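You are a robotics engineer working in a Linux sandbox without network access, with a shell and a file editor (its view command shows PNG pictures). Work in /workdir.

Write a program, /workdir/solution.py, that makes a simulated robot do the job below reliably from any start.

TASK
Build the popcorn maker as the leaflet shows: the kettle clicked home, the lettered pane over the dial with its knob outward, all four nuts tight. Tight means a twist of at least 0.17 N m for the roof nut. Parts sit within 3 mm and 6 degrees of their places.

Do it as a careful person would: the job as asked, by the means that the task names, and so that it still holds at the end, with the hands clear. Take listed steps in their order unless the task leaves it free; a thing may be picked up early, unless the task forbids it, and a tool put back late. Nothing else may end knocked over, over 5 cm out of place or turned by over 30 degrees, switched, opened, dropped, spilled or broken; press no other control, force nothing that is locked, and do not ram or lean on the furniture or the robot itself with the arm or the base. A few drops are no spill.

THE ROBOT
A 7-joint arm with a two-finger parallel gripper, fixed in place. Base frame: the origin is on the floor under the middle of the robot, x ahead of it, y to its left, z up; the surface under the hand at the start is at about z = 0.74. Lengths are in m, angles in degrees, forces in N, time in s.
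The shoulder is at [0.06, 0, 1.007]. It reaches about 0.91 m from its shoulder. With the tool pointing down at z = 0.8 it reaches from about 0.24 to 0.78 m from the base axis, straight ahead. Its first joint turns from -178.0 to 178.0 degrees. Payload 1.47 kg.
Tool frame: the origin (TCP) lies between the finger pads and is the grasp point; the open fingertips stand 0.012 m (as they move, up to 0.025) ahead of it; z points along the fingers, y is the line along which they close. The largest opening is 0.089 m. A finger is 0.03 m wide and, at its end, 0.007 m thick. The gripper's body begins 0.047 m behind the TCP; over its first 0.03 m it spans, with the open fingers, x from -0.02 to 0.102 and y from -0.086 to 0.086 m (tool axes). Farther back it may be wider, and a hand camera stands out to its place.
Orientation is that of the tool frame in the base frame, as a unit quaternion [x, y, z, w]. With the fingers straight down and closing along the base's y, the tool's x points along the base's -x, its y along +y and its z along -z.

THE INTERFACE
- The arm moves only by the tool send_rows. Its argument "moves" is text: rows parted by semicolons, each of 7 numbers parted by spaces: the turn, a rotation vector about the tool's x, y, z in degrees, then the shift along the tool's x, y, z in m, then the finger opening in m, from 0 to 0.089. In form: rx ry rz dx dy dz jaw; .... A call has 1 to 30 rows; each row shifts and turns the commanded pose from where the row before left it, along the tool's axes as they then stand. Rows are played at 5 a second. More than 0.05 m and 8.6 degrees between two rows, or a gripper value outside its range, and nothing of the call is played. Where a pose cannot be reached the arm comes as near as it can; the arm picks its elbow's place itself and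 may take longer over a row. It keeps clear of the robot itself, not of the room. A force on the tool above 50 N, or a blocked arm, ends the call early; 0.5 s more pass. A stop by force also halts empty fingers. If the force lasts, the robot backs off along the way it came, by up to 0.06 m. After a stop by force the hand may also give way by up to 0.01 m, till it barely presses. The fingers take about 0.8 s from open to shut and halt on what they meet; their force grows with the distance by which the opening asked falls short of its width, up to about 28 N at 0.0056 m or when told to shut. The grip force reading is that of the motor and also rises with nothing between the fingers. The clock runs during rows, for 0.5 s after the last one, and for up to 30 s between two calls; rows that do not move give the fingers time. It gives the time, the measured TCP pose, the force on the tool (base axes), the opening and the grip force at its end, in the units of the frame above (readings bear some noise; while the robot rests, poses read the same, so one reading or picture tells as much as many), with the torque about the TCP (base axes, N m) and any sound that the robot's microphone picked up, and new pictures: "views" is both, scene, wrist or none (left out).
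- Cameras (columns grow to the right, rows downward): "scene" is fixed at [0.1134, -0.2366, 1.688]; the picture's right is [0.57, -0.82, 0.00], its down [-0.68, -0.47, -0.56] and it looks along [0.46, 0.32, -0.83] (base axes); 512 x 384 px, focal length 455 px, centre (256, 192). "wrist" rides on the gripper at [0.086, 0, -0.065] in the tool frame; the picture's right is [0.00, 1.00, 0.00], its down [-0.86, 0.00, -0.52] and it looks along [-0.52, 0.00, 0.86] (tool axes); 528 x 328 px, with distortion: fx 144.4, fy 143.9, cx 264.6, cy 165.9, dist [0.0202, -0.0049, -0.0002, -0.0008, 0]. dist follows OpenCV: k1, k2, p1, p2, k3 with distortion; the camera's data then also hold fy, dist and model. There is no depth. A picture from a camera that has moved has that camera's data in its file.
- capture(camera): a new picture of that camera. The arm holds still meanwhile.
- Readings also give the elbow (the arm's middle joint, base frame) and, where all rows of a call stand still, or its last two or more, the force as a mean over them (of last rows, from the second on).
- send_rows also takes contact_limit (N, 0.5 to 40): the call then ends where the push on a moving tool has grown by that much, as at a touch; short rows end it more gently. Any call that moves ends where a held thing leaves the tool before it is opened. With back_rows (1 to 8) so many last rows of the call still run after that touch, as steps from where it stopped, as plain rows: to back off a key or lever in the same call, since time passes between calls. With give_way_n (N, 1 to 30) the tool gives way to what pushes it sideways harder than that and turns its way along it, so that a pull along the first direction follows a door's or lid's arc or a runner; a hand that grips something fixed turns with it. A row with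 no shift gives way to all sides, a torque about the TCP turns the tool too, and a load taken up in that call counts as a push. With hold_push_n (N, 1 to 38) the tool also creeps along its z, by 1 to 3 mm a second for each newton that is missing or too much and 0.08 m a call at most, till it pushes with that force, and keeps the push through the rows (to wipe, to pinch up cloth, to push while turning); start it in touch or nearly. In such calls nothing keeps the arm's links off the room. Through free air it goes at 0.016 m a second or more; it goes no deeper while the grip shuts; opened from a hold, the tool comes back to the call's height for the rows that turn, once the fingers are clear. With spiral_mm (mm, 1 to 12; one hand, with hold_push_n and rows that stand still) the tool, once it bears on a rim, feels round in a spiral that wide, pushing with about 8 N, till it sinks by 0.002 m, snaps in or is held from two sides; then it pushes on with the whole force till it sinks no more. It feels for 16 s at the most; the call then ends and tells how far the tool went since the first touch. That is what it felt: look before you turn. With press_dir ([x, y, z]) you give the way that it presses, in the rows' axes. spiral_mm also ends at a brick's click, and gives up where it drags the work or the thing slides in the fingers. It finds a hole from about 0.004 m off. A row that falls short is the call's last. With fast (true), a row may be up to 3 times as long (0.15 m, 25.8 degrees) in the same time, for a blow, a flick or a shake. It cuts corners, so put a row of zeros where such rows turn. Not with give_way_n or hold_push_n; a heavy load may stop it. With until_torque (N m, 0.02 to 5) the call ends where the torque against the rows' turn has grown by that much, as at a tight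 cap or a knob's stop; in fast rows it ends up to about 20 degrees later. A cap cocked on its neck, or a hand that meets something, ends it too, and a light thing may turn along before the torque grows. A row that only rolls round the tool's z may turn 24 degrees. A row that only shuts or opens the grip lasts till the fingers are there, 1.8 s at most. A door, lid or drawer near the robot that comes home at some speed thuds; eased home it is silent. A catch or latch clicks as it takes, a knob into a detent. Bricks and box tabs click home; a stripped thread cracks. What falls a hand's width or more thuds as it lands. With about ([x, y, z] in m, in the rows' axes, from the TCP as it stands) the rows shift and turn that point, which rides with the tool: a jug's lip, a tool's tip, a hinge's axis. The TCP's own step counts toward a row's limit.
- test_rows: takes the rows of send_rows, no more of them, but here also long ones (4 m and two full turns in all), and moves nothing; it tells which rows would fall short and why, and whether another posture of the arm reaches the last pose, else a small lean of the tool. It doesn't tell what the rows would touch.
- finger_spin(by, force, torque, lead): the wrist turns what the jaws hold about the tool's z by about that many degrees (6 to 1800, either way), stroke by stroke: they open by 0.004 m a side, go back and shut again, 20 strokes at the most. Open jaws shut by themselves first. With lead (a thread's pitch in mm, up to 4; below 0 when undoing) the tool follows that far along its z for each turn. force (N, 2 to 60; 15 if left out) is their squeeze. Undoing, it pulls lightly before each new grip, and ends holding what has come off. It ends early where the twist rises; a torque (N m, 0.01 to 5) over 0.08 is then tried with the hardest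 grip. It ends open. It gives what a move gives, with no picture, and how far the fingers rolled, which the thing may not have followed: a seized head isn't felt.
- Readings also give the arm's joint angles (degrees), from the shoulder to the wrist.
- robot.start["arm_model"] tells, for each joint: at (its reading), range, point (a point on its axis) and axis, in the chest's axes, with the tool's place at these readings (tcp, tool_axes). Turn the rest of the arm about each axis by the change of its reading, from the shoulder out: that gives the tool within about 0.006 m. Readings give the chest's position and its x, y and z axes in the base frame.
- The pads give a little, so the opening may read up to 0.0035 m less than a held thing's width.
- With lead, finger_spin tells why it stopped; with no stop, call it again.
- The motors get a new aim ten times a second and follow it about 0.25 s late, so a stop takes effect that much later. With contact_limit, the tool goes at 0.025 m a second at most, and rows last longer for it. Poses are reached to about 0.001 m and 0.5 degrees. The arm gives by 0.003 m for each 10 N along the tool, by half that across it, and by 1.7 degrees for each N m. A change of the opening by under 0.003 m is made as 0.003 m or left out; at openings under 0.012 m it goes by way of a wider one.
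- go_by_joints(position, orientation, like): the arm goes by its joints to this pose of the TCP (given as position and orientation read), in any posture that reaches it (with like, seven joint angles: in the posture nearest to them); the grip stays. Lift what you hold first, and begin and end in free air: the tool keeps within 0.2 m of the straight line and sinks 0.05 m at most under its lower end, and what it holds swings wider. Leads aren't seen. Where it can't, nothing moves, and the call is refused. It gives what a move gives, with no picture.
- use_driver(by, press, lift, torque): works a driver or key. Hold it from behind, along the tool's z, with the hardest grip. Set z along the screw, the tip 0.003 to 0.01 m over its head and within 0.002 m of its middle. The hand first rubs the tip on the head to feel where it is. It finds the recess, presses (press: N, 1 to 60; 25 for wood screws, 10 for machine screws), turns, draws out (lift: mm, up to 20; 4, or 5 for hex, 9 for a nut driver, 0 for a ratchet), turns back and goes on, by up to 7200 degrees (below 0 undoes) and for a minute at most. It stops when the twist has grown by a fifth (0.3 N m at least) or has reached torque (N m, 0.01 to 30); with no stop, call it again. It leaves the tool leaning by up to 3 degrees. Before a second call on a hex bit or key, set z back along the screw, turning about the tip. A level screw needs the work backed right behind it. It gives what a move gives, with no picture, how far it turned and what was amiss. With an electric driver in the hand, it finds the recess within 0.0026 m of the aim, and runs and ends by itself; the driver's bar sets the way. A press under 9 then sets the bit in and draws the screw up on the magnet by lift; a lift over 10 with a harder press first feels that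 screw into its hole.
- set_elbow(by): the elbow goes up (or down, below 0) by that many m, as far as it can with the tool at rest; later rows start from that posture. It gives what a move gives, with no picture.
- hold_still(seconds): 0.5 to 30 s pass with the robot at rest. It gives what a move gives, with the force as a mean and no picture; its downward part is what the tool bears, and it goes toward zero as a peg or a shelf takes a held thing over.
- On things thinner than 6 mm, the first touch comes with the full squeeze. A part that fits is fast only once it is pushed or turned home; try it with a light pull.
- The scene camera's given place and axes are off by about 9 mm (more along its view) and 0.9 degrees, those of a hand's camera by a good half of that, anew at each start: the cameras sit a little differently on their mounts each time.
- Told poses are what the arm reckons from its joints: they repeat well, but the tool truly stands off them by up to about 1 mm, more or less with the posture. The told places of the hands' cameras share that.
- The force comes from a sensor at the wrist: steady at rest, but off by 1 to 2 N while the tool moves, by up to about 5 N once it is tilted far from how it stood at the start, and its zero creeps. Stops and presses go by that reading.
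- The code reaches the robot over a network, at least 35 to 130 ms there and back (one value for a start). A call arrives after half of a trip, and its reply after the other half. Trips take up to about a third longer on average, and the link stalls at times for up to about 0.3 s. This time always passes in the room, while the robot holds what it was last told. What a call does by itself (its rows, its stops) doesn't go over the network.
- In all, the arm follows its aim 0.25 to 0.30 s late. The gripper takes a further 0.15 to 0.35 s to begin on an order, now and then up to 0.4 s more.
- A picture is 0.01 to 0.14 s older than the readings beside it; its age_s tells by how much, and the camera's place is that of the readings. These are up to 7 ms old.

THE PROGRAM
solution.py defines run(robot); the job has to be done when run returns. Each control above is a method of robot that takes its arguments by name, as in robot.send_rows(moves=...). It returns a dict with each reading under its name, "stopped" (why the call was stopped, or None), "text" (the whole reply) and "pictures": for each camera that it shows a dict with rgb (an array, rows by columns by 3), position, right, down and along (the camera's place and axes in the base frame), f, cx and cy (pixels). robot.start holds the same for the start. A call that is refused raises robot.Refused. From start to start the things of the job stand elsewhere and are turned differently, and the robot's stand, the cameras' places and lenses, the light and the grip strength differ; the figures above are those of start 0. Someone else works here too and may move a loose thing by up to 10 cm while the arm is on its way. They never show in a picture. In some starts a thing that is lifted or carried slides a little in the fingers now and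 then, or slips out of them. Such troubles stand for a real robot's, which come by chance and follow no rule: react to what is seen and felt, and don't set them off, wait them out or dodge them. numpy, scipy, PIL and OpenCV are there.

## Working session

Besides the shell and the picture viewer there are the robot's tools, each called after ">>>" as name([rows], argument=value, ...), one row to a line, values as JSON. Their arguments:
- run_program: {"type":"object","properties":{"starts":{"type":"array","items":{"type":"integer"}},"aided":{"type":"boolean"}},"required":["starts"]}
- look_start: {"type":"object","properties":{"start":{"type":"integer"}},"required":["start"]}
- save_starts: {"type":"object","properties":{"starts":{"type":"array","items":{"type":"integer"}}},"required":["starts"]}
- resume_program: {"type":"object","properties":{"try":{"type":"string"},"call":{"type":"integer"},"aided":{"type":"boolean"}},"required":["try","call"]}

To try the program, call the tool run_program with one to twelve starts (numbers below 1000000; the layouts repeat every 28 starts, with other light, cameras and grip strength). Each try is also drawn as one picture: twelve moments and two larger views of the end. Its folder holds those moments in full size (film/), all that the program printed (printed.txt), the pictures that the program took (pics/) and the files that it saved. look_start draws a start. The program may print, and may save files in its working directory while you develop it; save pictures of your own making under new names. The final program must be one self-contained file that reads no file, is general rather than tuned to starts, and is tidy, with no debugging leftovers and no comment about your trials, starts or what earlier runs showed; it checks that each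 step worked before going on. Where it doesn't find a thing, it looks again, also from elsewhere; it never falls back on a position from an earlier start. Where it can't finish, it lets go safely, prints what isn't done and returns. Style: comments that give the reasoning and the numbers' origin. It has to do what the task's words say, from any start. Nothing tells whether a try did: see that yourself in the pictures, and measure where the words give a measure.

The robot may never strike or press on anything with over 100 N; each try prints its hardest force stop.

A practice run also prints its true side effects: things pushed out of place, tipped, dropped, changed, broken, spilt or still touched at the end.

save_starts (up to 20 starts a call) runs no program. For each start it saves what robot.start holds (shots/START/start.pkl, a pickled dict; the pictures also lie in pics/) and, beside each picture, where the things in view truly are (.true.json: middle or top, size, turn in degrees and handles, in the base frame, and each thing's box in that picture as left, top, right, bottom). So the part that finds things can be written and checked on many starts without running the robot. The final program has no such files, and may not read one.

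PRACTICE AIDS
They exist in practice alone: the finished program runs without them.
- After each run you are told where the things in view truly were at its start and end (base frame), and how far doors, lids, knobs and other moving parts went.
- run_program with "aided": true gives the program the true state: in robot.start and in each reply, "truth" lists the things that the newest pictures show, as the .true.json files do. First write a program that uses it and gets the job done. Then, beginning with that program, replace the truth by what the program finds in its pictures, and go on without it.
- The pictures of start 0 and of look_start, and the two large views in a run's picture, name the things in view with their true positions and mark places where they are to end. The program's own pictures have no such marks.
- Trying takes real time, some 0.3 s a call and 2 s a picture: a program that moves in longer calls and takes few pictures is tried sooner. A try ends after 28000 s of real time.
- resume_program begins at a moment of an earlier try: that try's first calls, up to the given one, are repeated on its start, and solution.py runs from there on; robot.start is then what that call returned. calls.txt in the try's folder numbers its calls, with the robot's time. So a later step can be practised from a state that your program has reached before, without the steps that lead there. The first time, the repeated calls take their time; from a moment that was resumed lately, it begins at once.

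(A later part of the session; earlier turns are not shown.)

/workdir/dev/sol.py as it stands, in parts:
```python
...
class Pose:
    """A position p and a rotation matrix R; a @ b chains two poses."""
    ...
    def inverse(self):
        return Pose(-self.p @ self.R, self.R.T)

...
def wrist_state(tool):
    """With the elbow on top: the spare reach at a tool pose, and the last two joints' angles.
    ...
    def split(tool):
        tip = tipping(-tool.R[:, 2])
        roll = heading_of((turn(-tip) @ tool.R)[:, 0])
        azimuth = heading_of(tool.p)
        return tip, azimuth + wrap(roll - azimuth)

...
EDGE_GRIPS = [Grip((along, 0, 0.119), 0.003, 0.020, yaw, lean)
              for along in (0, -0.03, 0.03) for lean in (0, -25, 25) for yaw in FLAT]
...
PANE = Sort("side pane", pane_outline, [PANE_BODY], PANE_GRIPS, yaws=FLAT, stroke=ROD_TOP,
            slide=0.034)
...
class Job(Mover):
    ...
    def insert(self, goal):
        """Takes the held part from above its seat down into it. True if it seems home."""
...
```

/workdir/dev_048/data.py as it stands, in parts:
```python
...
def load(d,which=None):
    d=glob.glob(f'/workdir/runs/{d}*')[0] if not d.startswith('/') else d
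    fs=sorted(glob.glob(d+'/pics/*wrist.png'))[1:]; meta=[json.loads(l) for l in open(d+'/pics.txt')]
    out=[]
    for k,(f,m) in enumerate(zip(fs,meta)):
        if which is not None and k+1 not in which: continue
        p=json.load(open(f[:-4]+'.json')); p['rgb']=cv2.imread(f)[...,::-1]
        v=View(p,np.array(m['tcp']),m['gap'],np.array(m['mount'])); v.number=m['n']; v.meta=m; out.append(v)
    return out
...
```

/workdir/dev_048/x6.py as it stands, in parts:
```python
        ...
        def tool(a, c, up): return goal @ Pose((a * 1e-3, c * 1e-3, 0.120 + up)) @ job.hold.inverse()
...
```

View /workdir/tmp/m.png

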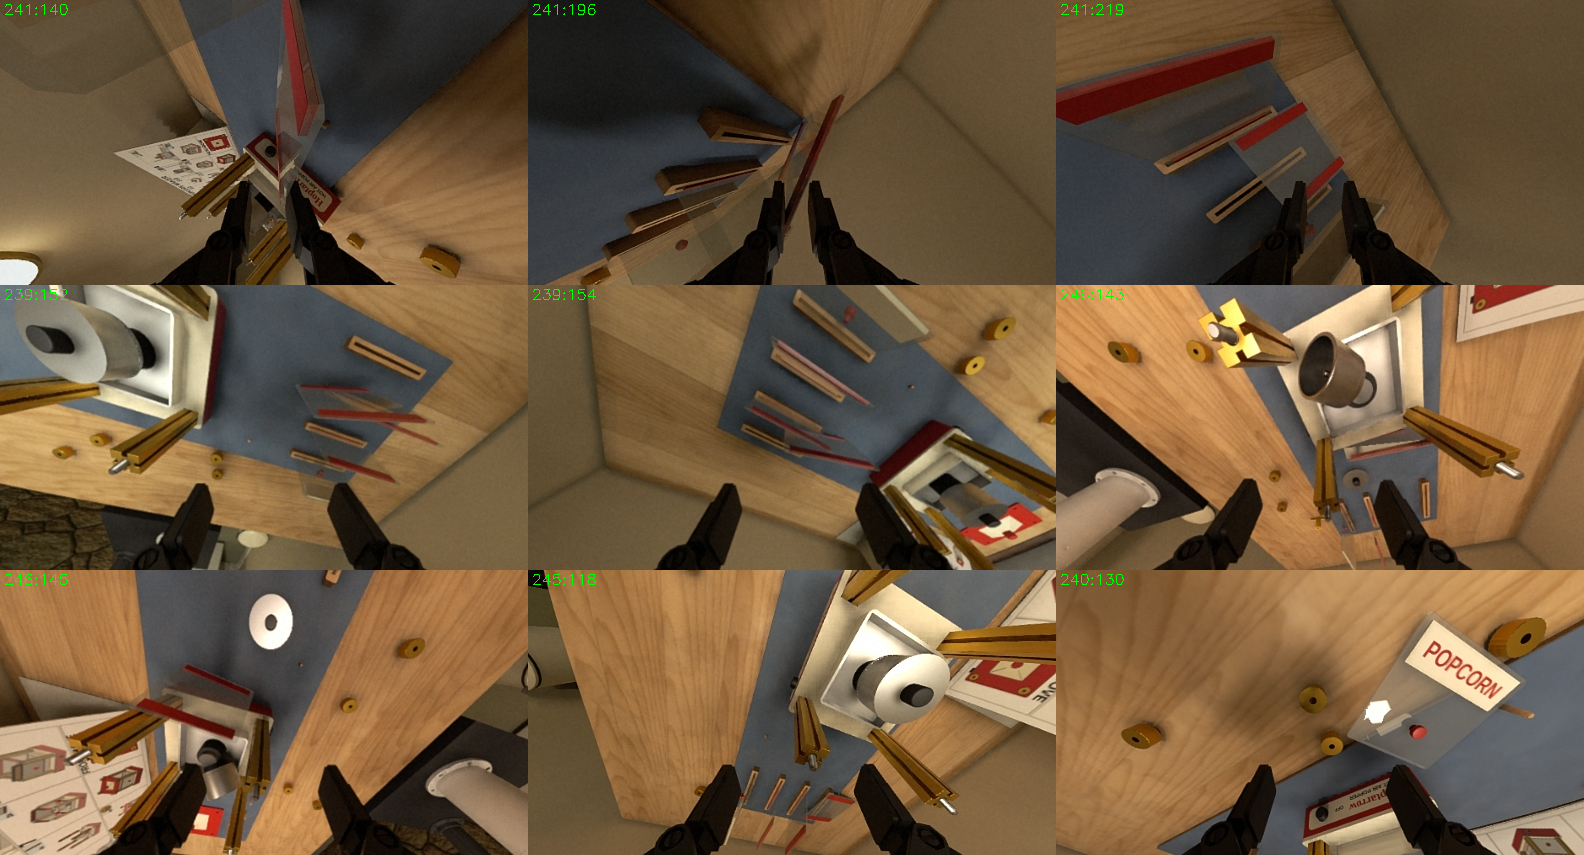

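```bash
cd /workdir && cat > tmp/g1.py <<'EOF'
import sys,glob,pickle; sys.path.insert(0,'/workdir/dev')
from data import *
V={v.number:v for v in load('049_start241',[139,140,195,196,219])}
for n in (140,196,219):
    v=V[n]; print(n,v.tool,v.gap)
    for t in v.meta['truth']:
        if t['name']=='side pane': print('   ',t, np.round(v.tool.inverse()(t['centre'])*1e3,1))
for g in EDGE_GRIPS: print(g.spot,np.round(g.tool.inverse()(PANE.middle)*1e3,1))
t=Pose((.6981,-.1937,.8195),V[196].tool.R); print(t(-.247*Z), wrist_state(t), t.R.T)
EOF
python3 tmp/g1.py; grep "c866 " runs/049_start241/log.txt | cut -c1-420; grep "rack" runs/049_start241/log.txt | grep found | head -4
```

```text
140 <0.5047 -0.1331 0.8524 yaw 89.2 tilt 179.9> 0.0276
    {'name': 'side pane', 'centre': [0.55, -0.151, 0.79], 'size': [0.117, 0.003, 0.119], 'yaw': -3.0, 'tilt': 90, 'foot_top_z': [0.748, 0.832]} [-17.2  45.5  62.5]
    {'name': 'side pane', 'centre': [0.658, -0.28, 0.807], 'size': [0.117, 0.003, 0.119], 'yaw': -90.0, 'tilt': 5, 'foot_top_z': [0.748, 0.867]} [-144.7  155.2   45.9]
    {'name': 'side pane', 'centre': [0.593, -0.28, 0.807], 'size': [0.117, 0.003, 0.119], 'yaw': -90.0, 'tilt': 5, 'foot_top_z': [0.748, 0.867]} [-145.6   90.2   45.8]
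196 <0.7293 -0.2298 0.8380 yaw 30.2 tilt 179.8> 0.0183
    {'name': 'side pane', 'centre': [0.736, -0.298, 0.796], 'size': [0.117, 0.003, 0.119], 'yaw': -14.0, 'tilt': 72, 'foot_top_z': [0.747, 0.844]} [-28.6  62.3  42. ]
    {'name': 'side pane', 'centre': [0.658, -0.279, 0.807], 'size': [0.117, 0.003, 0.119], 'yaw': -90.0, 'tilt': 5, 'foot_top_z': [0.748, 0.867]} [-86.5   6.7  30.8]
    {'name': 'side pane', 'centre': [0.567, 0.112, 0.857], 'size': [0.117, 0.003, 0.119], 'yaw': -11.0, 'tilt': 0, 'foot_top_z': [0.798, 0.917]} [  31.5 -377.1  -18.9]
219 <0.5586 -0.2829 0.8671 yaw 24.1 tilt 179.7> 0.0279
    {'name': 'side pane', 'centre': [0.598, -0.334, 0.765], 'size': [0.117, 0.003, 0.119], 'yaw': -89.0, 'tilt': 90, 'foot_top_z': [0.764, 0.767]} [ 15.5  62.5 102.2]
    {'name': 'side pane', 'centre': [0.668, -0.279, 0.807], 'size': [0.117, 0.003, 0.119], 'yaw': -90.0, 'tilt': 5, 'foot_top_z': [0.748, 0.867]} [101.7  41.   59.8]
    {'name': 'side pane', 'centre': [0.567, 0.112, 0.857], 'size': [0.117, 0.003, 0.119], 'yaw': -11.0, 'tilt': 0, 'foot_top_z': [0.798, 0.917]} [ 169.  -357.     8.7]
[0.    0.    0.119] [ 0.  0. 64.]
[0.    0.    0.119] [ 0.  0. 64.]
[0.    0.    0.119] [25.1  0.  58.4]
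[0.    0.    0.119] [25.1  0.  58.4]
[0.    0.    0.119] [-25.1   0.   58.4]
[0.    0.    0.119] [-25.1   0.   58.4]
[-0.03   0.     0.119] [30.  0. 64.]
[-0.03   0.     0.119] [-30.   0.  64.]
[-0.03   0.     0.119] [52.3  0.  45.7]
[-0.03   0.     0.119] [-2.   0.  71.1]
[-0.03   0.     0.119] [ 2.   0.  71.1]
[-0.03   0.     0.119] [-52.3   0.   45.7]
[0.03  0.    0.119] [-30.   0.  64.]
[0.03  0.    0.119] [30. -0. 64.]
[0.03  0.    0.119] [-2.   0.  71.1]
[0.03  0.    0.119] [52.3 -0.  45.7]
[0.03  0.    0.119] [-52.3   0.   45.7]
[0.03  0.    0.119] [ 2.  -0.  71.1]
[ 0.6975 -0.194   1.0665] (np.float64(0.0556118534368254), np.float64(60.99256040727946), np.float64(-47.15652221577174)) [[ 0.8645  0.5026  0.0027]
 [ 0.5026 -0.8645 -0.    ]
 [ 0.0023  0.0014 -1.    ]]
[1685s c866 p195]   rows 14 {'contact_limit': 2} off [ 1.1 -0.2  1.8] <0.6981 -0.1937 0.8195 yaw 30.2 tilt 121.2> gap 0.0183 F [ 0.9 -1.6  2. ] | None | ft_torque: [0.4, 0.04, -0.11] / the wrist leant on something, up to 5 N
[1685s c866 p195]   alight 0.8000
[44s c29 p14] found rack <0.5988 -0.2797 0.7480 yaw 90.2 tilt 0.0> 0.8300
[44s c29 p14] found rack <0.7294 -0.2794 0.7480 yaw 90.1 tilt 0.0> 0.8300
[44s c29 p14] found rack <0.5338 -0.2797 0.7480 yaw 90.2 tilt 0.0> 0.8000
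[44s c29 p14] found rack <0.6642 -0.2795 0.7480 yaw 90.1 tilt 0.0> 0.7300
```

```bash
cd /workdir && python3 - <<'EOF'
import re
s=open('dev/data.py').read()
s=s.replace("fs=sorted(glob.glob(d+'/pics/*wrist.png'))[1:];","fs=[f for f in sorted(glob.glob(d+'/pics/*wrist.png'),key=lambda f:int(f.split('/')[-1].split('_')[0])) if not f.endswith('/000_wrist.png')];")
open('dev/data.py','w').write(s)
EOF
sed -i '/^for g in EDGE/d' tmp/g1.py; python3 tmp/g1.py | grep -v "0.807\|0.857"
```

```text
140 <0.5047 -0.1331 0.8524 yaw -68.5 tilt 125.7> 0.0276
    {'name': 'side pane', 'centre': [0.55, -0.151, 0.79], 'size': [0.117, 0.003, 0.119], 'yaw': -3.0, 'tilt': 90, 'foot_top_z': [0.748, 0.832]} [55.3 11.4 55.5]
196 <0.7293 -0.2298 0.8380 yaw 30.3 tilt 121.2> 0.0183
    {'name': 'side pane', 'centre': [0.736, -0.298, 0.796], 'size': [0.117, 0.003, 0.119], 'yaw': -14.0, 'tilt': 72, 'foot_top_z': [0.747, 0.844]} [ 3.   2.2 80.3]
219 <0.5586 -0.2829 0.8671 yaw -20.0 tilt 134.9> 0.0279
    {'name': 'side pane', 'centre': [0.598, -0.334, 0.765], 'size': [0.117, 0.003, 0.119], 'yaw': -89.0, 'tilt': 90, 'foot_top_z': [0.764, 0.767]} [-10.2 -32.8 115.8]
[0.6888 0.0174 0.9473] (np.float64(0.08141328504295253), np.float64(67.66073644623582), np.float64(-11.159764739591077)) [[ 0.6844  0.3995 -0.61  ]
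 [ 0.7281 -0.3313  0.6   ]
 [ 0.0376 -0.8548 -0.5176]]
```

```bash
cd /workdir && wc -l dev/p*.py && cat dev/p6_hand.py
```

```text
   133 dev/p1_head.py
   193 dev/p2_arm.py
   259 dev/p3_vision.py
   297 dev/p4_parts.py
   393 dev/p5_find.py
   319 dev/p6_hand.py
   279 dev/p7_look.py
   262 dev/p7b_move.py
   353 dev/p8_job.py
  2488 total
# ---------------------------------------------------------------------------- handling

def clearance(tool, gap, points):
    """The distance from the hand to the nearest of some points."""
    local = tool.inverse()(points)
    local = local[(np.abs(local - (0.02, 0, -0.12)) < (0.11, 0.12, 0.18)).all(1)]
    if len(local) == 0:
        return 0.03
    boxes = hand_boxes(gap)
    outside = np.maximum(boxes[:, None, 0] - local, local - boxes[:, None, 1]).clip(0)
    return np.sqrt((outside ** 2).sum(2).min())


@functools.lru_cache
def hand_points(gap):
    return np.vstack([corners(box) for box in hand_boxes(gap)])


def outskirts(tool):
    """Points as far out to the sides as the open hand and the wrist's joints reach."""
    return np.vstack([tool(hand_points(OPEN)), tool(-0.247 * Z) + np.outer((-0.09, 0.09), Y)])


def within_reach(tool):
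    """The pose, drawn in toward the robot or pushed out from it as far as the arm needs."""
    outward = level(heading_of(tool.p - SHOULDER))
    while wrist_state(tool)[0] < 0.012 and np.hypot(*tool.p[:2]) > 0.4:
        tool = tool + -0.004 * outward
    return tool


def viewpoint(camera, heading, lean):
    axes = hand_axes(heading, lean)
    return within_reach(Pose(camera - axes @ CAMERA.p, axes))


def rise(tool):
    """The way out from a grip: as near to straight up as the fingers' faces allow."""
    return unit(Z - tool.R[2, 1] * tool.R[:, 1])


class Hand:
    """Moves among the parts, picks them up, carries them and sets them down."""

    def __init__(self, robot):
        self.arm = Arm(robot)
        self.mount = np.zeros(6)  # the camera's shift and turn from where it is said to be
        self.floor = None
        self.pegs = self.leaflet = np.zeros((0, 3))  # points on them
        self.parts = []
        self.lost = True          # whether a survey is due
        self.misses = []          # tool poses at which a grip went wrong
        self.held = None          # the part in the fingers,
        self.hold = None          # its pose in the tool frame,
        self.grip = None          # the way it was taken,
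        self.sighted = None       # and where the camera sees it, which is off by a little

    def snap(self):
        _DEV['call'] += 1; _DEV['pic'] += 1  #dev
        reply = self.arm.robot.capture(camera="wrist")
        view = View(reply["pictures"]["wrist"], self.arm.tool.p, self.arm.gap, self.mount)
        #<dev
        view.number = _DEV['pic']; view.truth = reply.get('truth')
        with open('pics.txt', 'a') as f: f.write(_json.dumps({'n': _DEV['pic'], 'tcp': self.arm.tool.p.tolist(), 'gap': self.arm.gap, 'mount': self.mount.tolist(), 'held': self.held and self.held.sort.name, 'hold': self.held and [self.hold.p.tolist(), self.hold.R.tolist()], 'truth': view.truth, 'tag': _DEV.get('tag')}) + '\n')
        #>dev
        return view

    def obstacles(self, but=None):
        parts = [part for part in self.parts if part not in (but, self.held)]
        return np.vstack([self.pegs, self.leaflet] + [part.points() for part in parts]
                         + [part.pose(part.sort.fringe) for part in parts if part.built])

    def above_all(self, tool):
        """The pose raised until the hand and its load clear everything that stands."""
        bottom = tool(hand_points(self.arm.jaw))[:, 2].min()
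        if self.held:
            sort = self.held.sort
            bottom = min(bottom, (tool @ self.hold)(sort.body)[:, 2].min() - sort.slide + 0.01)
        roofed = any(part.sort is ROOF and part.built for part in self.parts)
        skyline = MAT + DECK + ROD_TOP + (0.030 if roofed else 0)
        return tool + max(0, skyline + 0.015 - bottom) * Z

    def kept_in(self, tool):
        return tool + self.floor.leeway(outskirts(tool)) if self.floor else tool

    def climb(self, tool):
        heights = spread(tool.p[2], self.above_all(tool).p[2], 0.04)
        return [within_reach(tool.at_height(z)) for z in heights[1:]]

    def travel(self, target, rest=0):
        """Goes up, across and down to a pose."""
        up, down = [self.arm.aim] + self.climb(self.arm.aim), self.climb(target)[::-1] + [target]
        # A turn of the hand can swing its load lower than it hangs at either end.
        across = [within_reach(self.kept_in(self.above_all(tool)))
                  for tool in between(up[-1], down[0], 0.045)]
        self.arm.go(*up[1:], *across[:-1], *down, rest=rest)

    def withdraw(self):
        """Rises over everything."""
        self.arm.go(self.arm.aim, *self.climb(self.arm.aim))
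        # The elbow drifts aside over many moves, and would take the wrist to its stops.
        if abs(self.arm.reply["joint angles"][2]) > 45:
            log('  elbow', self.arm.reply['joint angles'])  #dev
            self.start_afresh()

    def start_afresh(self):
        """Unwinds the arm. Going by joints may sink the tool by 0.05 m, so it rises first."""
        safe = self.above_all(self.arm.aim + -0.05 * Z) + 0.05 * Z
        if safe.p[2] > self.arm.aim.p[2] + 0.001:
            self.arm.play(between(self.arm.aim, self.above_all(self.arm.aim), 0.04))
            self.arm.play(between(self.arm.aim, within_reach(safe), 0.04))
        self.arm.untwist(Pose((0.46, 0.2, max(1.04, safe.p[2])), hand_axes(0, 10)))

    def look(self, camera, heading=0.0, lean=0.0):
        """A picture with the camera at a place, or as much higher as it takes to be clear."""
        tool, obstacles = self.kept_in(viewpoint(camera, heading, lean)), self.obstacles()
        while clearance(tool, OPEN, obstacles) < 0.015 and tool.p[2] < 1.1:
            tool = within_reach(tool + 0.01 * Z)
        self.travel(tool, rest=1)
        return self.snap()

    def look_at(self, points, camera):
        """A picture from a place, with the hand turned so that it shows the points well."""
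        def cost(choice):
            tool = self.kept_in(viewpoint(camera, *choice))
            lens = tool @ CAMERA
            x, y, z = lens.inverse()(points).T
            # The part of the picture that is sharp and lies above the fingers.
            inside = (np.abs(x) < 1.3 * z) & (-0.9 * z < y) & (y < 0.12 * z)
            return (10 * (not reachable(tool)) - 5 * inside.mean() + choice[1] / 60
                    + 30 * flat_distance(lens.p, camera) + np.abs(x / z).mean() / 2
                    + abs(wrap(choice[0] - self.arm.aim.yaw)) / 360)

        azimuth = heading_of(camera - SHOULDER)
        choices = itertools.product(azimuth + np.arange(-120, 121, 30), (0, 15, 30))
        return self.look(camera, *min(choices, key=cost))

    def drawback(self, tool, gap, points, stroke):
        """A cost for working at a tool pose and up to `stroke` above it; infinite if we cannot."""
        top = tool + stroke * Z
        if tool.tilt < 120 or not (reachable(tool) and reachable(top)):
            return np.inf
        if self.floor.leeway(outskirts(tool)).any():
            return np.inf
        hand = tool(hand_points(gap))
        room = clearance(tool, gap, points)
        if room < 0.001 or (hand[:, 2] - self.floor.height(hand, 0.002)).min() < 0.0004:
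            return np.inf
        spare, bend, roll = wrist_state(top)
        return ((max(0, 0.012 - room) / 0.005) ** 2 + (max(0, 0.04 - spare) / 0.02) ** 2
                + (roll / 110) ** 4 + max(0, 30 - bend) / 15 + (180 - tool.tilt) / 24)

    def path_cost(self, tools, gap, points):
        """The worst drawback along some poses, given a clear way down to them and up again."""
        worst = 0
        for tool in tools:
            worst = max(worst, self.drawback(tool, gap, points, 0.03))
            if worst == np.inf:
                return worst
        shafts = [tool + z * Z for tool in (tools[0], tools[-1]) for z in (0.03, 0.06, 0.1)]
        return worst if all(clearance(tool, gap, points) > 0.003 for tool in shafts) else np.inf

    def mishandled(self, tool):
        """How often a grip at about this pose has gone wrong."""
        return sum(np.linalg.norm(miss.p - tool.p) < 0.015
                   and np.linalg.norm(rotvec(miss.R @ tool.R.T)) < 40 for miss in self.misses)

    def plan(self, part, goals, grips, stroke):
        """The best grip and goal: reachable and clear both where the part is and where it goes."""
        others, known = self.obstacles(but=part), {}
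        best, choice = np.inf, None
        for grip in grips:
            tool = part.pose @ grip.tool
            first = self.drawback(tool, min(OPEN, grip.width + 0.016), others, 0.05)
            # Pads that close on a slope would push the part away along the table.
            first += (tool.R[2, 1] / 0.15) ** 2 if abs(tool.R[2, 1]) < 0.35 else np.inf
            first += 4 * self.mishandled(tool)
            for goal in goals if first < best else []:
                there = goal @ grip.tool
                key = np.round(np.append(there.p * 1000, there.R * 100)).astype(int).tobytes()
                if key not in known:
                    known[key] = self.drawback(there, grip.width + 0.004, others, stroke + 0.02)
                if first + known[key] < best:
                    best, choice = first + known[key], (grip, goal)
        log('plan', part.sort.name, part.pose, round(best, 2), choice and (part.pose @ choice[0].tool, choice[1] @ choice[0].tool))  #dev
        return choice

    def close_on(self, part, grip):
        """From just above a grip, goes down and shuts the fingers."""
        arm, tool = self.arm, part.pose @ grip.tool
        arm.go(tool + 0.04 * rise(tool))
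        if not arm.push(tool, step=0.005, contact_limit=4):
            raise Failed(f"the fingers met something on their way to the {part.sort.name}")
        arm.settle(tool, 0.0005, tries=3)
        arm.grip(0)
        # The pads give, so the opening reads a little under the width.
        least = max(0.001, grip.width - 0.004 if grip.exact else grip.width / 2)
        if not least < arm.gap < grip.width + 0.002:
            raise Failed(f"the fingers missed the {part.sort.name}")
        hold = arm.tool.inverse() @ part.pose
        # The fingers have drawn the part to the middle between them, and square to their faces.
        closing = hold.R @ grip.tool.R[:, 1]
        if grip.exact and (part.sort.yaws is ROUND or part.sort is ROOF):
            closing = unit(Y - hold.R[1, 2] * hold.R[:, 2])
        axes = turn(np.degrees(np.cross(closing, Y))) @ hold.R
        self.hold = Pose(hold(grip.spot) * (1, 0, 1) - axes @ grip.spot, axes)
        self.held, self.grip, arm.loaded = part, grip, True
        _DEV['tag'] = 'gripped ' + part.sort.name  #dev
        self.sighted = None
        if grip.exact and part.sort not in PANES:  # the camera sees a pane only edge on
            self.sighted, _ = self.fit_held(self.snap(), self.hold)

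    def approach(self, part, grip):
        """Goes to just above a grip, and looks whether the part is still there."""
        self.arm.jaw = min(OPEN, grip.width + 0.016)
        tool = part.pose @ grip.tool
        self.travel(tool + 0.045 * rise(tool), rest=1)
        if part.sort not in PANES:  # from there a pane shows only its edge
            _DEV['tag'] = 'pregrasp ' + part.sort.name  #dev
            view = self.snap()
            pose, _ = fit_pose([view], part.sort.outline, part.pose, (0.001, 0.001, 0, 0, 0, 1))
            seen = resemblance([view], part.sort, pose)
            log('  pregrasp', part.sort.name, round(seen, 2), np.round((pose.p - part.pose.p) * 1e3, 1)); dbg('pre', view, placed(part.sort.outline(pose.inverse()(view.camera.p)), pose))  #dev
            if seen < 0.25:
                self.lost = True
                raise Failed(f"the {part.sort.name} is no longer where it was")
            part.pose = pose

    def pick(self, part, grip):
        self.misses.append(part.pose @ grip.tool)
        self.approach(part, grip)
        self.close_on(part, grip)
        self.misses.pop()
        # What had to be snatched may lie under an overhang, so it is drawn back along the fingers.
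        self.arm.go(self.arm.aim + 0.03 * (Z if grip.exact else -self.arm.aim.R[:, 2]), step=0.007)

    def fit_held(self, view, hold):
        """The held part's pose in the tool frame; it can only slide or swing between the pads."""
        sort, pads = self.held.sort, view.tool @ Pose(self.grip.pads)
        pose, _ = fit_pose([view], sort.outline, view.tool @ hold,
                           (0.001, 0.0003, 0.002, 0.3, 2, 0.5), about=pads)
        return view.tool.inverse() @ pose, resemblance([view], sort, pose)

    def watch_held(self):
        """Takes a picture, and follows the held part if it has slid in the fingers."""
        view, sort = self.snap(), self.held.sort
        #<dev
        tr = ''
        if view.truth:
            c = (view.tool @ self.hold)(sort.middle); t = min(view.truth, key=lambda t: np.linalg.norm(c - t['centre']))
            tr = f"TRUE {np.round((t['centre'] - c) * 1e3, 1)} tilt {t['tilt']} vs {(view.tool @ self.hold).tilt:.0f}"
        if sort in PANES: log('  held', sort.name, tr)
        #>dev
        if self.sighted is None:
            return view
        pads = Pose(self.grip.pads)
        drops = np.outer(np.arange(-0.004, 0.021, 0.001), -Z)
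        guesses = []
        for swing in range(-20, 21, 2):
            pose = view.tool @ moved(self.sighted, np.array([0, 0, 0, 0, swing, 0]), pads)
            scores = likeness([view], sort.outline, pose, drops)
            guesses.append((scores.max(), view.tool.inverse() @ (pose + drops[scores.argmax()])))
        seen, score = self.fit_held(view, max(guesses, key=lambda guess: guess[0])[1])
        still = resemblance([view], sort, view.tool @ self.sighted)
        change = seen @ self.sighted.inverse()
        slid = score > still + 0.12
        #<dev
        log('  held', sort.name, 'like', round(still, 2), round(score, 2), 'SLID' if slid else '', 'd', np.round(view.tool.R @ ((change @ self.hold)(sort.middle) - self.hold(sort.middle)) * 1e3, 1), round(rotvec(change.R)[1], 1), tr)
        dbg('held', view, placed(sort.outline((view.tool @ seen).inverse()(view.camera.p)), view.tool @ seen))
        #>dev
        if slid:
            self.hold, self.sighted = change @ self.hold, seen
        for piece in sort.pieces:
            view.hide((view.tool @ self.hold)(piece))
        return view

    def above(self, goal):
        """How far the held part still stands above its goal."""
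        return (self.arm.tool @ self.hold).p[2] - goal.p[2]

    def feel(self, force, spiral=None):
        """Presses straight down, if need be feeling round for a hole."""
        options = {"spiral_mm": spiral} if spiral else {}
        self.arm.play([self.arm.aim] * 3, hold_push_n=force,
                      press_dir=(-self.arm.aim.R[2]).tolist(), **options)
        if not self.arm.stopped:
            # The robot's aim now lies deeper than the tool, by what the arm gives.
            self.arm.aim = self.arm.aim + -force / 1500 * Z

    def release(self):
        arm = self.arm
        self.held.pose = arm.tool @ self.hold
        self.held, arm.loaded = None, False
        arm.grip(self.grip.width + 0.006)
        arm.go(arm.aim + 0.03 * rise(arm.aim), step=0.01)

    def set_down(self, goal):
        """Carries the held part to a goal, and lowers it there until it touches."""
        self.travel(goal @ self.hold.inverse() + 0.025 * Z, rest=1)
        self.watch_held()
        self.arm.go(goal @ self.hold.inverse() + 0.015 * Z)
        self.arm.push(self.arm.aim + -0.025 * Z, step=0.003, contact_limit=3)

    def touch(self, point, aside):
        """Shuts the fingers and feels how far something stands above a point; None if nothing.

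        The hand stands `aside`, in its own axes.
        """
        arm = self.arm
        axes = hand_axes(arm.aim.yaw)
        tool = Pose(point + axes @ aside + tip_length(0) * Z, axes)
        arm.go(arm.aim + max(0, tool.p[2] + 0.02 - arm.aim.p[2]) * Z)
        arm.grip(0)
        arm.go(tool.at_height(arm.aim.p[2]), rest=1)
        if arm.push(tool + -0.005 * Z, step=0.003, contact_limit=2):
            return None
        log('  touch', round((arm.tool.p[2] - tool.p[2]) * 1e3, 1))  #dev
        return arm.tool.p[2] - tool.p[2]
```

```bash
cd /workdir && cat dev/p7_look.py
```

```text
# ---------------------------------------------------------------------------- looking

KIT = {ROOF: 1, CATCHER: 1, POST: 4, RACK: 4, KETTLE: 1, LID: 1, NUT: 4, STIRRER: 1, PANE: 3,
       HATCH: 1}


def nearest_views(views, place, count=4):
    point = place + MAT * Z
    shown = [view for view in views if view.shows(view.project([point]))[0]]
    return sorted(shown or views, key=lambda view: flat_distance(view.camera.p, point))[:count]


class Bench(Hand):
    """Knows where everything is, and looks again when it is not."""

    def __init__(self, robot):
        super().__init__(robot)
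        self.base = None
        self.surveys = 0
        self.drawn = 0.0  # how far the base has been slid

    def overview(self):
        """Eight pictures that cover the table; each time from somewhat different places."""
        self.arm.jaw, offset = OPEN, 0.06 * ((self.surveys + 1) % 3 - 1)
        self.surveys += 1
        _DEV['tag'] = 'survey'  #dev
        across = np.array([0.44, 0.20, -0.04, -0.28]) + offset
        return ([self.look(np.array([0.50, y, 1.09]), 0, 8) for y in across]
                + [self.look(np.array([0.69, y, 1.09]), 0, 25) for y in across[::-1]])

    def calibrate(self, views):
        """Fits the base and the camera's mount together to pictures with the hand turned."""
        base, mount = self.base.pose, self.mount
        _DEV['tag'] = 'calibrate'  #dev
        azimuth = heading_of(base.p - SHOULDER)
        close = [self.look(base.p + out * level(azimuth + way) + 0.24 * Z, azimuth + way, lean)
                 for way, lean, out in ((100, 0, 0.11), (50, 28, 0), (0, 0, 0.08), (-50, 28, 0),
                                        (-100, 0, 0.11))]
        # First only the deck's rim, which cannot be mistaken; then its sockets too.
        for edges, reaches in ((base_outline(Z)[:64], (12, 10, 8, 6, 4)),
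                               (base_outline(Z), (2, 1.5, 1.2))):
            def model(x, fresh):
                seen = placed(edges, moved(base, x[:6], Pose(base.p)))
                return [(view.mount_at(mount + x[6:]), seen) for view in close]

            x, quality = fit_edges(model, (0.01, 0.01, 0.004, 0, 0, 3, 0.01, 0.01, 0.01, 1, 1, 1),
                                   reaches)
            base, mount = moved(base, x[:6], Pose(base.p)), mount + x[6:]
        log('cal', base, mount, quality)  #dev
        if quality < 0.6:
            raise Failed("the pictures of the base do not agree")
        self.base.pose, self.mount = base, mount
        for view in views + close:
            view.mount_at(mount).mask_hand()
        return close

    def move_base(self, pose):
        change = pose @ self.base.pose.inverse()
        for part in self.parts:
            if part.built:
                part.pose = change @ part.pose

    def find_base(self, views):
        survey = Survey(views)
        floor = self.floor or Floor(survey)
        place = survey.candidates(BASE, 1)[0]
        score, base = recognise(nearest_views(views, place), [BASE], place, floor)
        if score < 0.15:  # before its calibration the camera may be off by some pixels
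            raise Failed("the base was not found")
        return base.pose

    def front_view(self, base):
        """A picture of the base's near face, which the others show only at a glancing angle."""
        toward_robot = level(heading_of(SHOULDER - base.p))
        face = base.p + 0.08 * toward_robot - 0.025 * Z
        return self.look_at(face[None], face + 0.12 * toward_robot + 0.22 * Z)

    def regain_base(self, views):
        """Looks closely for the base where it stood, and failing that all over the table."""
        stood = self.base.pose
        with contextlib.suppress(Failed):
            return self.measure_base(self.close_looks(self.base))
        try:
            pose = self.find_base(views)
            self.move_base(toward_dial(views + [self.front_view(pose)], pose))
            self.measure_base(self.close_looks(self.base))
        except Failed:
            self.move_base(stood)
            raise

    def survey(self):
        """Looks over the table and finds all that is not built in yet."""
        self.start_afresh()
        views = self.overview()
        if self.floor is None:
            self.base = Part(BASE, self.find_base(views))
            self.base.built, self.parts = True, [self.base]
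            views += self.calibrate(views)
            views.append(self.front_view(self.base.pose))
            self.base.pose = toward_dial(views, self.base.pose)
            self.floor = Floor(Survey(views))
            self.pegs = self.floor.pose(PEGS)
            self.leaflet = leaflet_points(self.maps(views), self.floor)
        elif self.base_likeness(nearest_views(views, self.base.pose.p * (1, 1, 0))) < 0.4:
            self.regain_base(views)
        self.find_parts(views)
        self.arm.correct_heights(MAT + DECK - self.base.pose.p[2])
        self.move_base(self.base.pose.at_height(MAT + DECK))
        self.lost = False

    def maps(self, views):
        """Maps that end 0.1 m beside the mat: farther out are other people's things."""
        reach = np.array([0.0, self.floor.HALF[1] + 0.1])
        middle = self.floor.pose.p[:2]
        return Survey(views, middle - reach - (0.38, 0), middle + reach + (0.28, 0))

    def wanted(self, *sorts):
        """How many parts of these sorts are not built in yet."""
        return (sum(KIT[sort] for sort in sorts)
                - sum(part.built and part.sort in sorts for part in self.parts))

    def find_parts(self, views):
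        self.parts = [part for part in self.parts if part.built or part.astray()]
        survey = self.maps(views)
        roof = self.floor.roof = None if self.wanted(ROOF) else self.base.pose + 0.1255 * Z
        under_roof = [part for part in self.parts if roof and part.sort is not NUT]
        for sort in (ROOF, CATCHER, POST, RACK, KETTLE, LID, NUT):
            sorts = [sort]
            if sort is NUT:
                # Other brass would confuse the search for the small parts.
                sorts = [small for small in SMALL if self.wanted(small)]
                for view, part in itertools.product(views, self.parts):
                    if part.sort is POST:
                        view.hide(part.pose(corners([(-0.012, -0.012, 0), (0.012, 0.012, 0.126)])))
                survey = self.maps(views)
            count, spare = self.wanted(*sorts), 6 if sort is POST else 3
            taken = [part for part in self.parts if not (part in under_roof or part.astray())]
            places = survey.candidates(sort, count + spare, taken, roof) if count else []
            found = [recognise(nearest_views(views, place), sorts, place, self.floor)
                     for place in places]
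            for score, part in sorted(found, key=by_score):
                apart = [flat_distance(part.middle(), other.middle()) > 0.015 for other in taken]
                if count and score > 0.3 and all(apart):
                    log('found', part.sort.name, part.pose, round(score, 2))  #dev
                    part.certainty = score
                    self.parts.append(part)
                    taken.append(part)
                    count -= 1
        for rack in self.free_racks(0.004, 0.012) if self.wanted(*PANES) else []:
            pane = pane_in(nearest_views(views, rack.pose.p * (1, 1, 0), 6), rack.pose)
            # A clear pane is easily missed from afar, so only a close look may empty a rack.
            pane = pane or Part(PANE, rack.pose)
            pane.rack = rack
            self.parts.append(pane)

    def free_racks(self, aside, height, but=None):
        """The racks with no pane so near to the slot's sides, up to a height."""
        panes = [part for part in self.parts if part.sort in PANES and part is not but]
        return [rack for rack in self.parts if rack.sort is RACK
                and not any((np.abs(rack.pose.inverse()(pane.points())) < (0.065, aside, height))
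                            .all(1).any() for pane in panes)]

    def close_looks(self, part):
        """Pictures of a part from three sides."""
        self.arm.jaw = OPEN
        self.withdraw()
        points = part.points()
        scale = 0.8 if part.sort in SMALL else 1.0
        over = part.middle() * (1, 1, 0) + (points[:, 2].max() + 0.135 * scale) * Z
        azimuth = heading_of(over - SHOULDER)
        offsets = [0.07 * scale * level(azimuth + way) for way in (60, -60, 180)]
        if part.astray():
            offsets = [0.11 * level(azimuth + way) for way in (36, 108, 180, -108, -36)]
        elif part.sort in PANES:  # only its band shows well, and only from in front or behind
            points = points[points[:, 2] > points[:, 2].max() - 0.03]
            back = azimuth + wrap(part.pose.yaw + 90 - azimuth, 180)
            offsets = [0.08 * level(back + way) for way in (0, -160, 160)]
        _DEV['tag'] = 'close ' + part.sort.name  #dev
        return [self.look_at(points, over + offset) for offset in offsets]

    def spot(self, pane, views, reach):
        """Finds a fallen pane in pictures, within reach of where it is thought to be."""
        hidden = [patch for part in self.parts if part is not pane
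                  for patch in patches(part, BANDS[pane.sort][0])]
        low, high = ([*(pane.middle()[:2] + way * np.array(reach)), z]
                     for way, z in ((-1, TABLE), (1, MAT + DECK + ROD_TOP + 0.01)))
        score, seen = stray_pane(views, pane.sort, low, high,
                                 hidden + [self.leaflet] * bool(len(self.leaflet)))
        log('spot', pane.sort.name, seen and (seen.middle(), seen.pose), round(score, 2))  #dev
        for v in views[-5:] if seen else []: dbg('stray', v, placed(sheet_outline(BANDS[pane.sort][1], seen.pose.inverse()(v.camera.p)), seen.pose))  #dev
        if score > 0.25:
            points = seen.points()  # half its thickness keeps these off the floor
            pane.pose = seen.pose + max(0, *(self.floor.height(points) + 0.0015 - points[:, 2])) * Z
        return score

    def trace(self, pane):
        """Closes in on a fallen pane. False if it is nowhere about."""
        if not pane.certainty:
            # It may have struck the others; and their bands must not be taken for its own.
            for other in [part for part in self.parts if part.rack and not part.built]:
                if not self.inspect(other):
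                    self.parts.remove(other)
        views = []
        for _ in range(3):
            thought = pane.middle()
            views = views[-5:] + self.close_looks(pane)
            score = self.spot(pane, views, (0.2, 0.2))
            if np.linalg.norm(pane.middle() - thought) < 0.04:
                break
        pane.certainty = float(score > 0.35)
        return score > 0.35

    def inspect(self, part):
        """Measures a loose part from near by. False if it is not where it was seen."""
        if part.astray():
            return self.trace(part)
        views = self.close_looks(part)
        if part.sort in PANES:
            part.rack.pose = recognise(views, [RACK], part.rack.pose.p, self.floor)[1].pose
            seen = pane_in(views, part.rack.pose)
        else:
            sorts = list(filter(self.wanted, SMALL)) if part.sort in SMALL else [part.sort]
            score, seen = recognise(views, sorts, part.middle(), self.floor)
            log('inspect', seen.sort.name, seen.pose, round(score, 2), np.round((seen.middle() - part.middle()) * 1e3, 1))  #dev
            seen = seen if score > 0.4 else None
        if seen:
            part.sort, part.pose, part.certainty = seen.sort, seen.pose, 1.0
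        for v in views: dbg(part.sort.name, v, placed(part.sort.outline(part.pose.inverse()(v.camera.p)), part.pose))  #dev
        return seen is not None

    def seek(self, sort, passed=()):
        """A loose part of a sort, other than those `passed` over, freshly measured."""
        kin = next((family for family in (SMALL, PANES) if sort in family), [sort])
        for attempt in range(2):
            if attempt:
                self.survey()
            loose = [part for part in self.parts
                     if part.sort in kin and not part.built and part not in passed]
            # First a fallen pane, which may be in the way; then the farthest part, while it has
            # the most seats to choose from; then look-alikes.
            loose.sort(key=lambda part: -np.hypot(*part.pose.p[:2]) - part.astray()
                       if part.sort is sort else part.certainty)
            for part in loose:
                if part not in self.parts:
                    continue
                if not self.inspect(part):
                    self.parts.remove(part)
                    if PANE not in kin:
                        break  # it has been moved, and may now be in the way
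                elif part.sort is sort:
                    return part
        if sort in PANES:  # it is in no rack, so it may lie anywhere
            views, pane = self.overview(), Part(sort, self.floor.pose)
            self.spot(pane, views, self.floor.HALF + (0.16, 0.1))
            self.parts.append(pane)
            if self.trace(pane):
                return pane
            self.parts.remove(pane)
        raise Failed(f"no {sort.name} was found")

    def base_edges(self):
        """The base's outline; once the roof is on, that hides the deck and takes its place."""
        if not self.wanted(ROOF):
            return lambda eye: placed(roof_outline(eye), Pose(POST_TOP * Z))
        return base_outline

    def base_likeness(self, views):
        return likeness(views, self.base_edges(), self.base.pose)[0]

    def measure_base(self, views, sigma=0.003):
        pose, quality = fit_pose(views, self.base_edges(), self.base.pose,
                                 (sigma, sigma, 0, 0, 0, 600 * sigma))
        log('  base', pose, 'q', round(quality, 2), np.round((pose.p - self.base.pose.p) * 1e3, 1), round(wrap(pose.yaw - self.base.pose.yaw), 2))  #dev
        if quality < 0.25:
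            self.lost = True
            raise Failed("the base is no longer where it was")
        self.move_base(pose)
```

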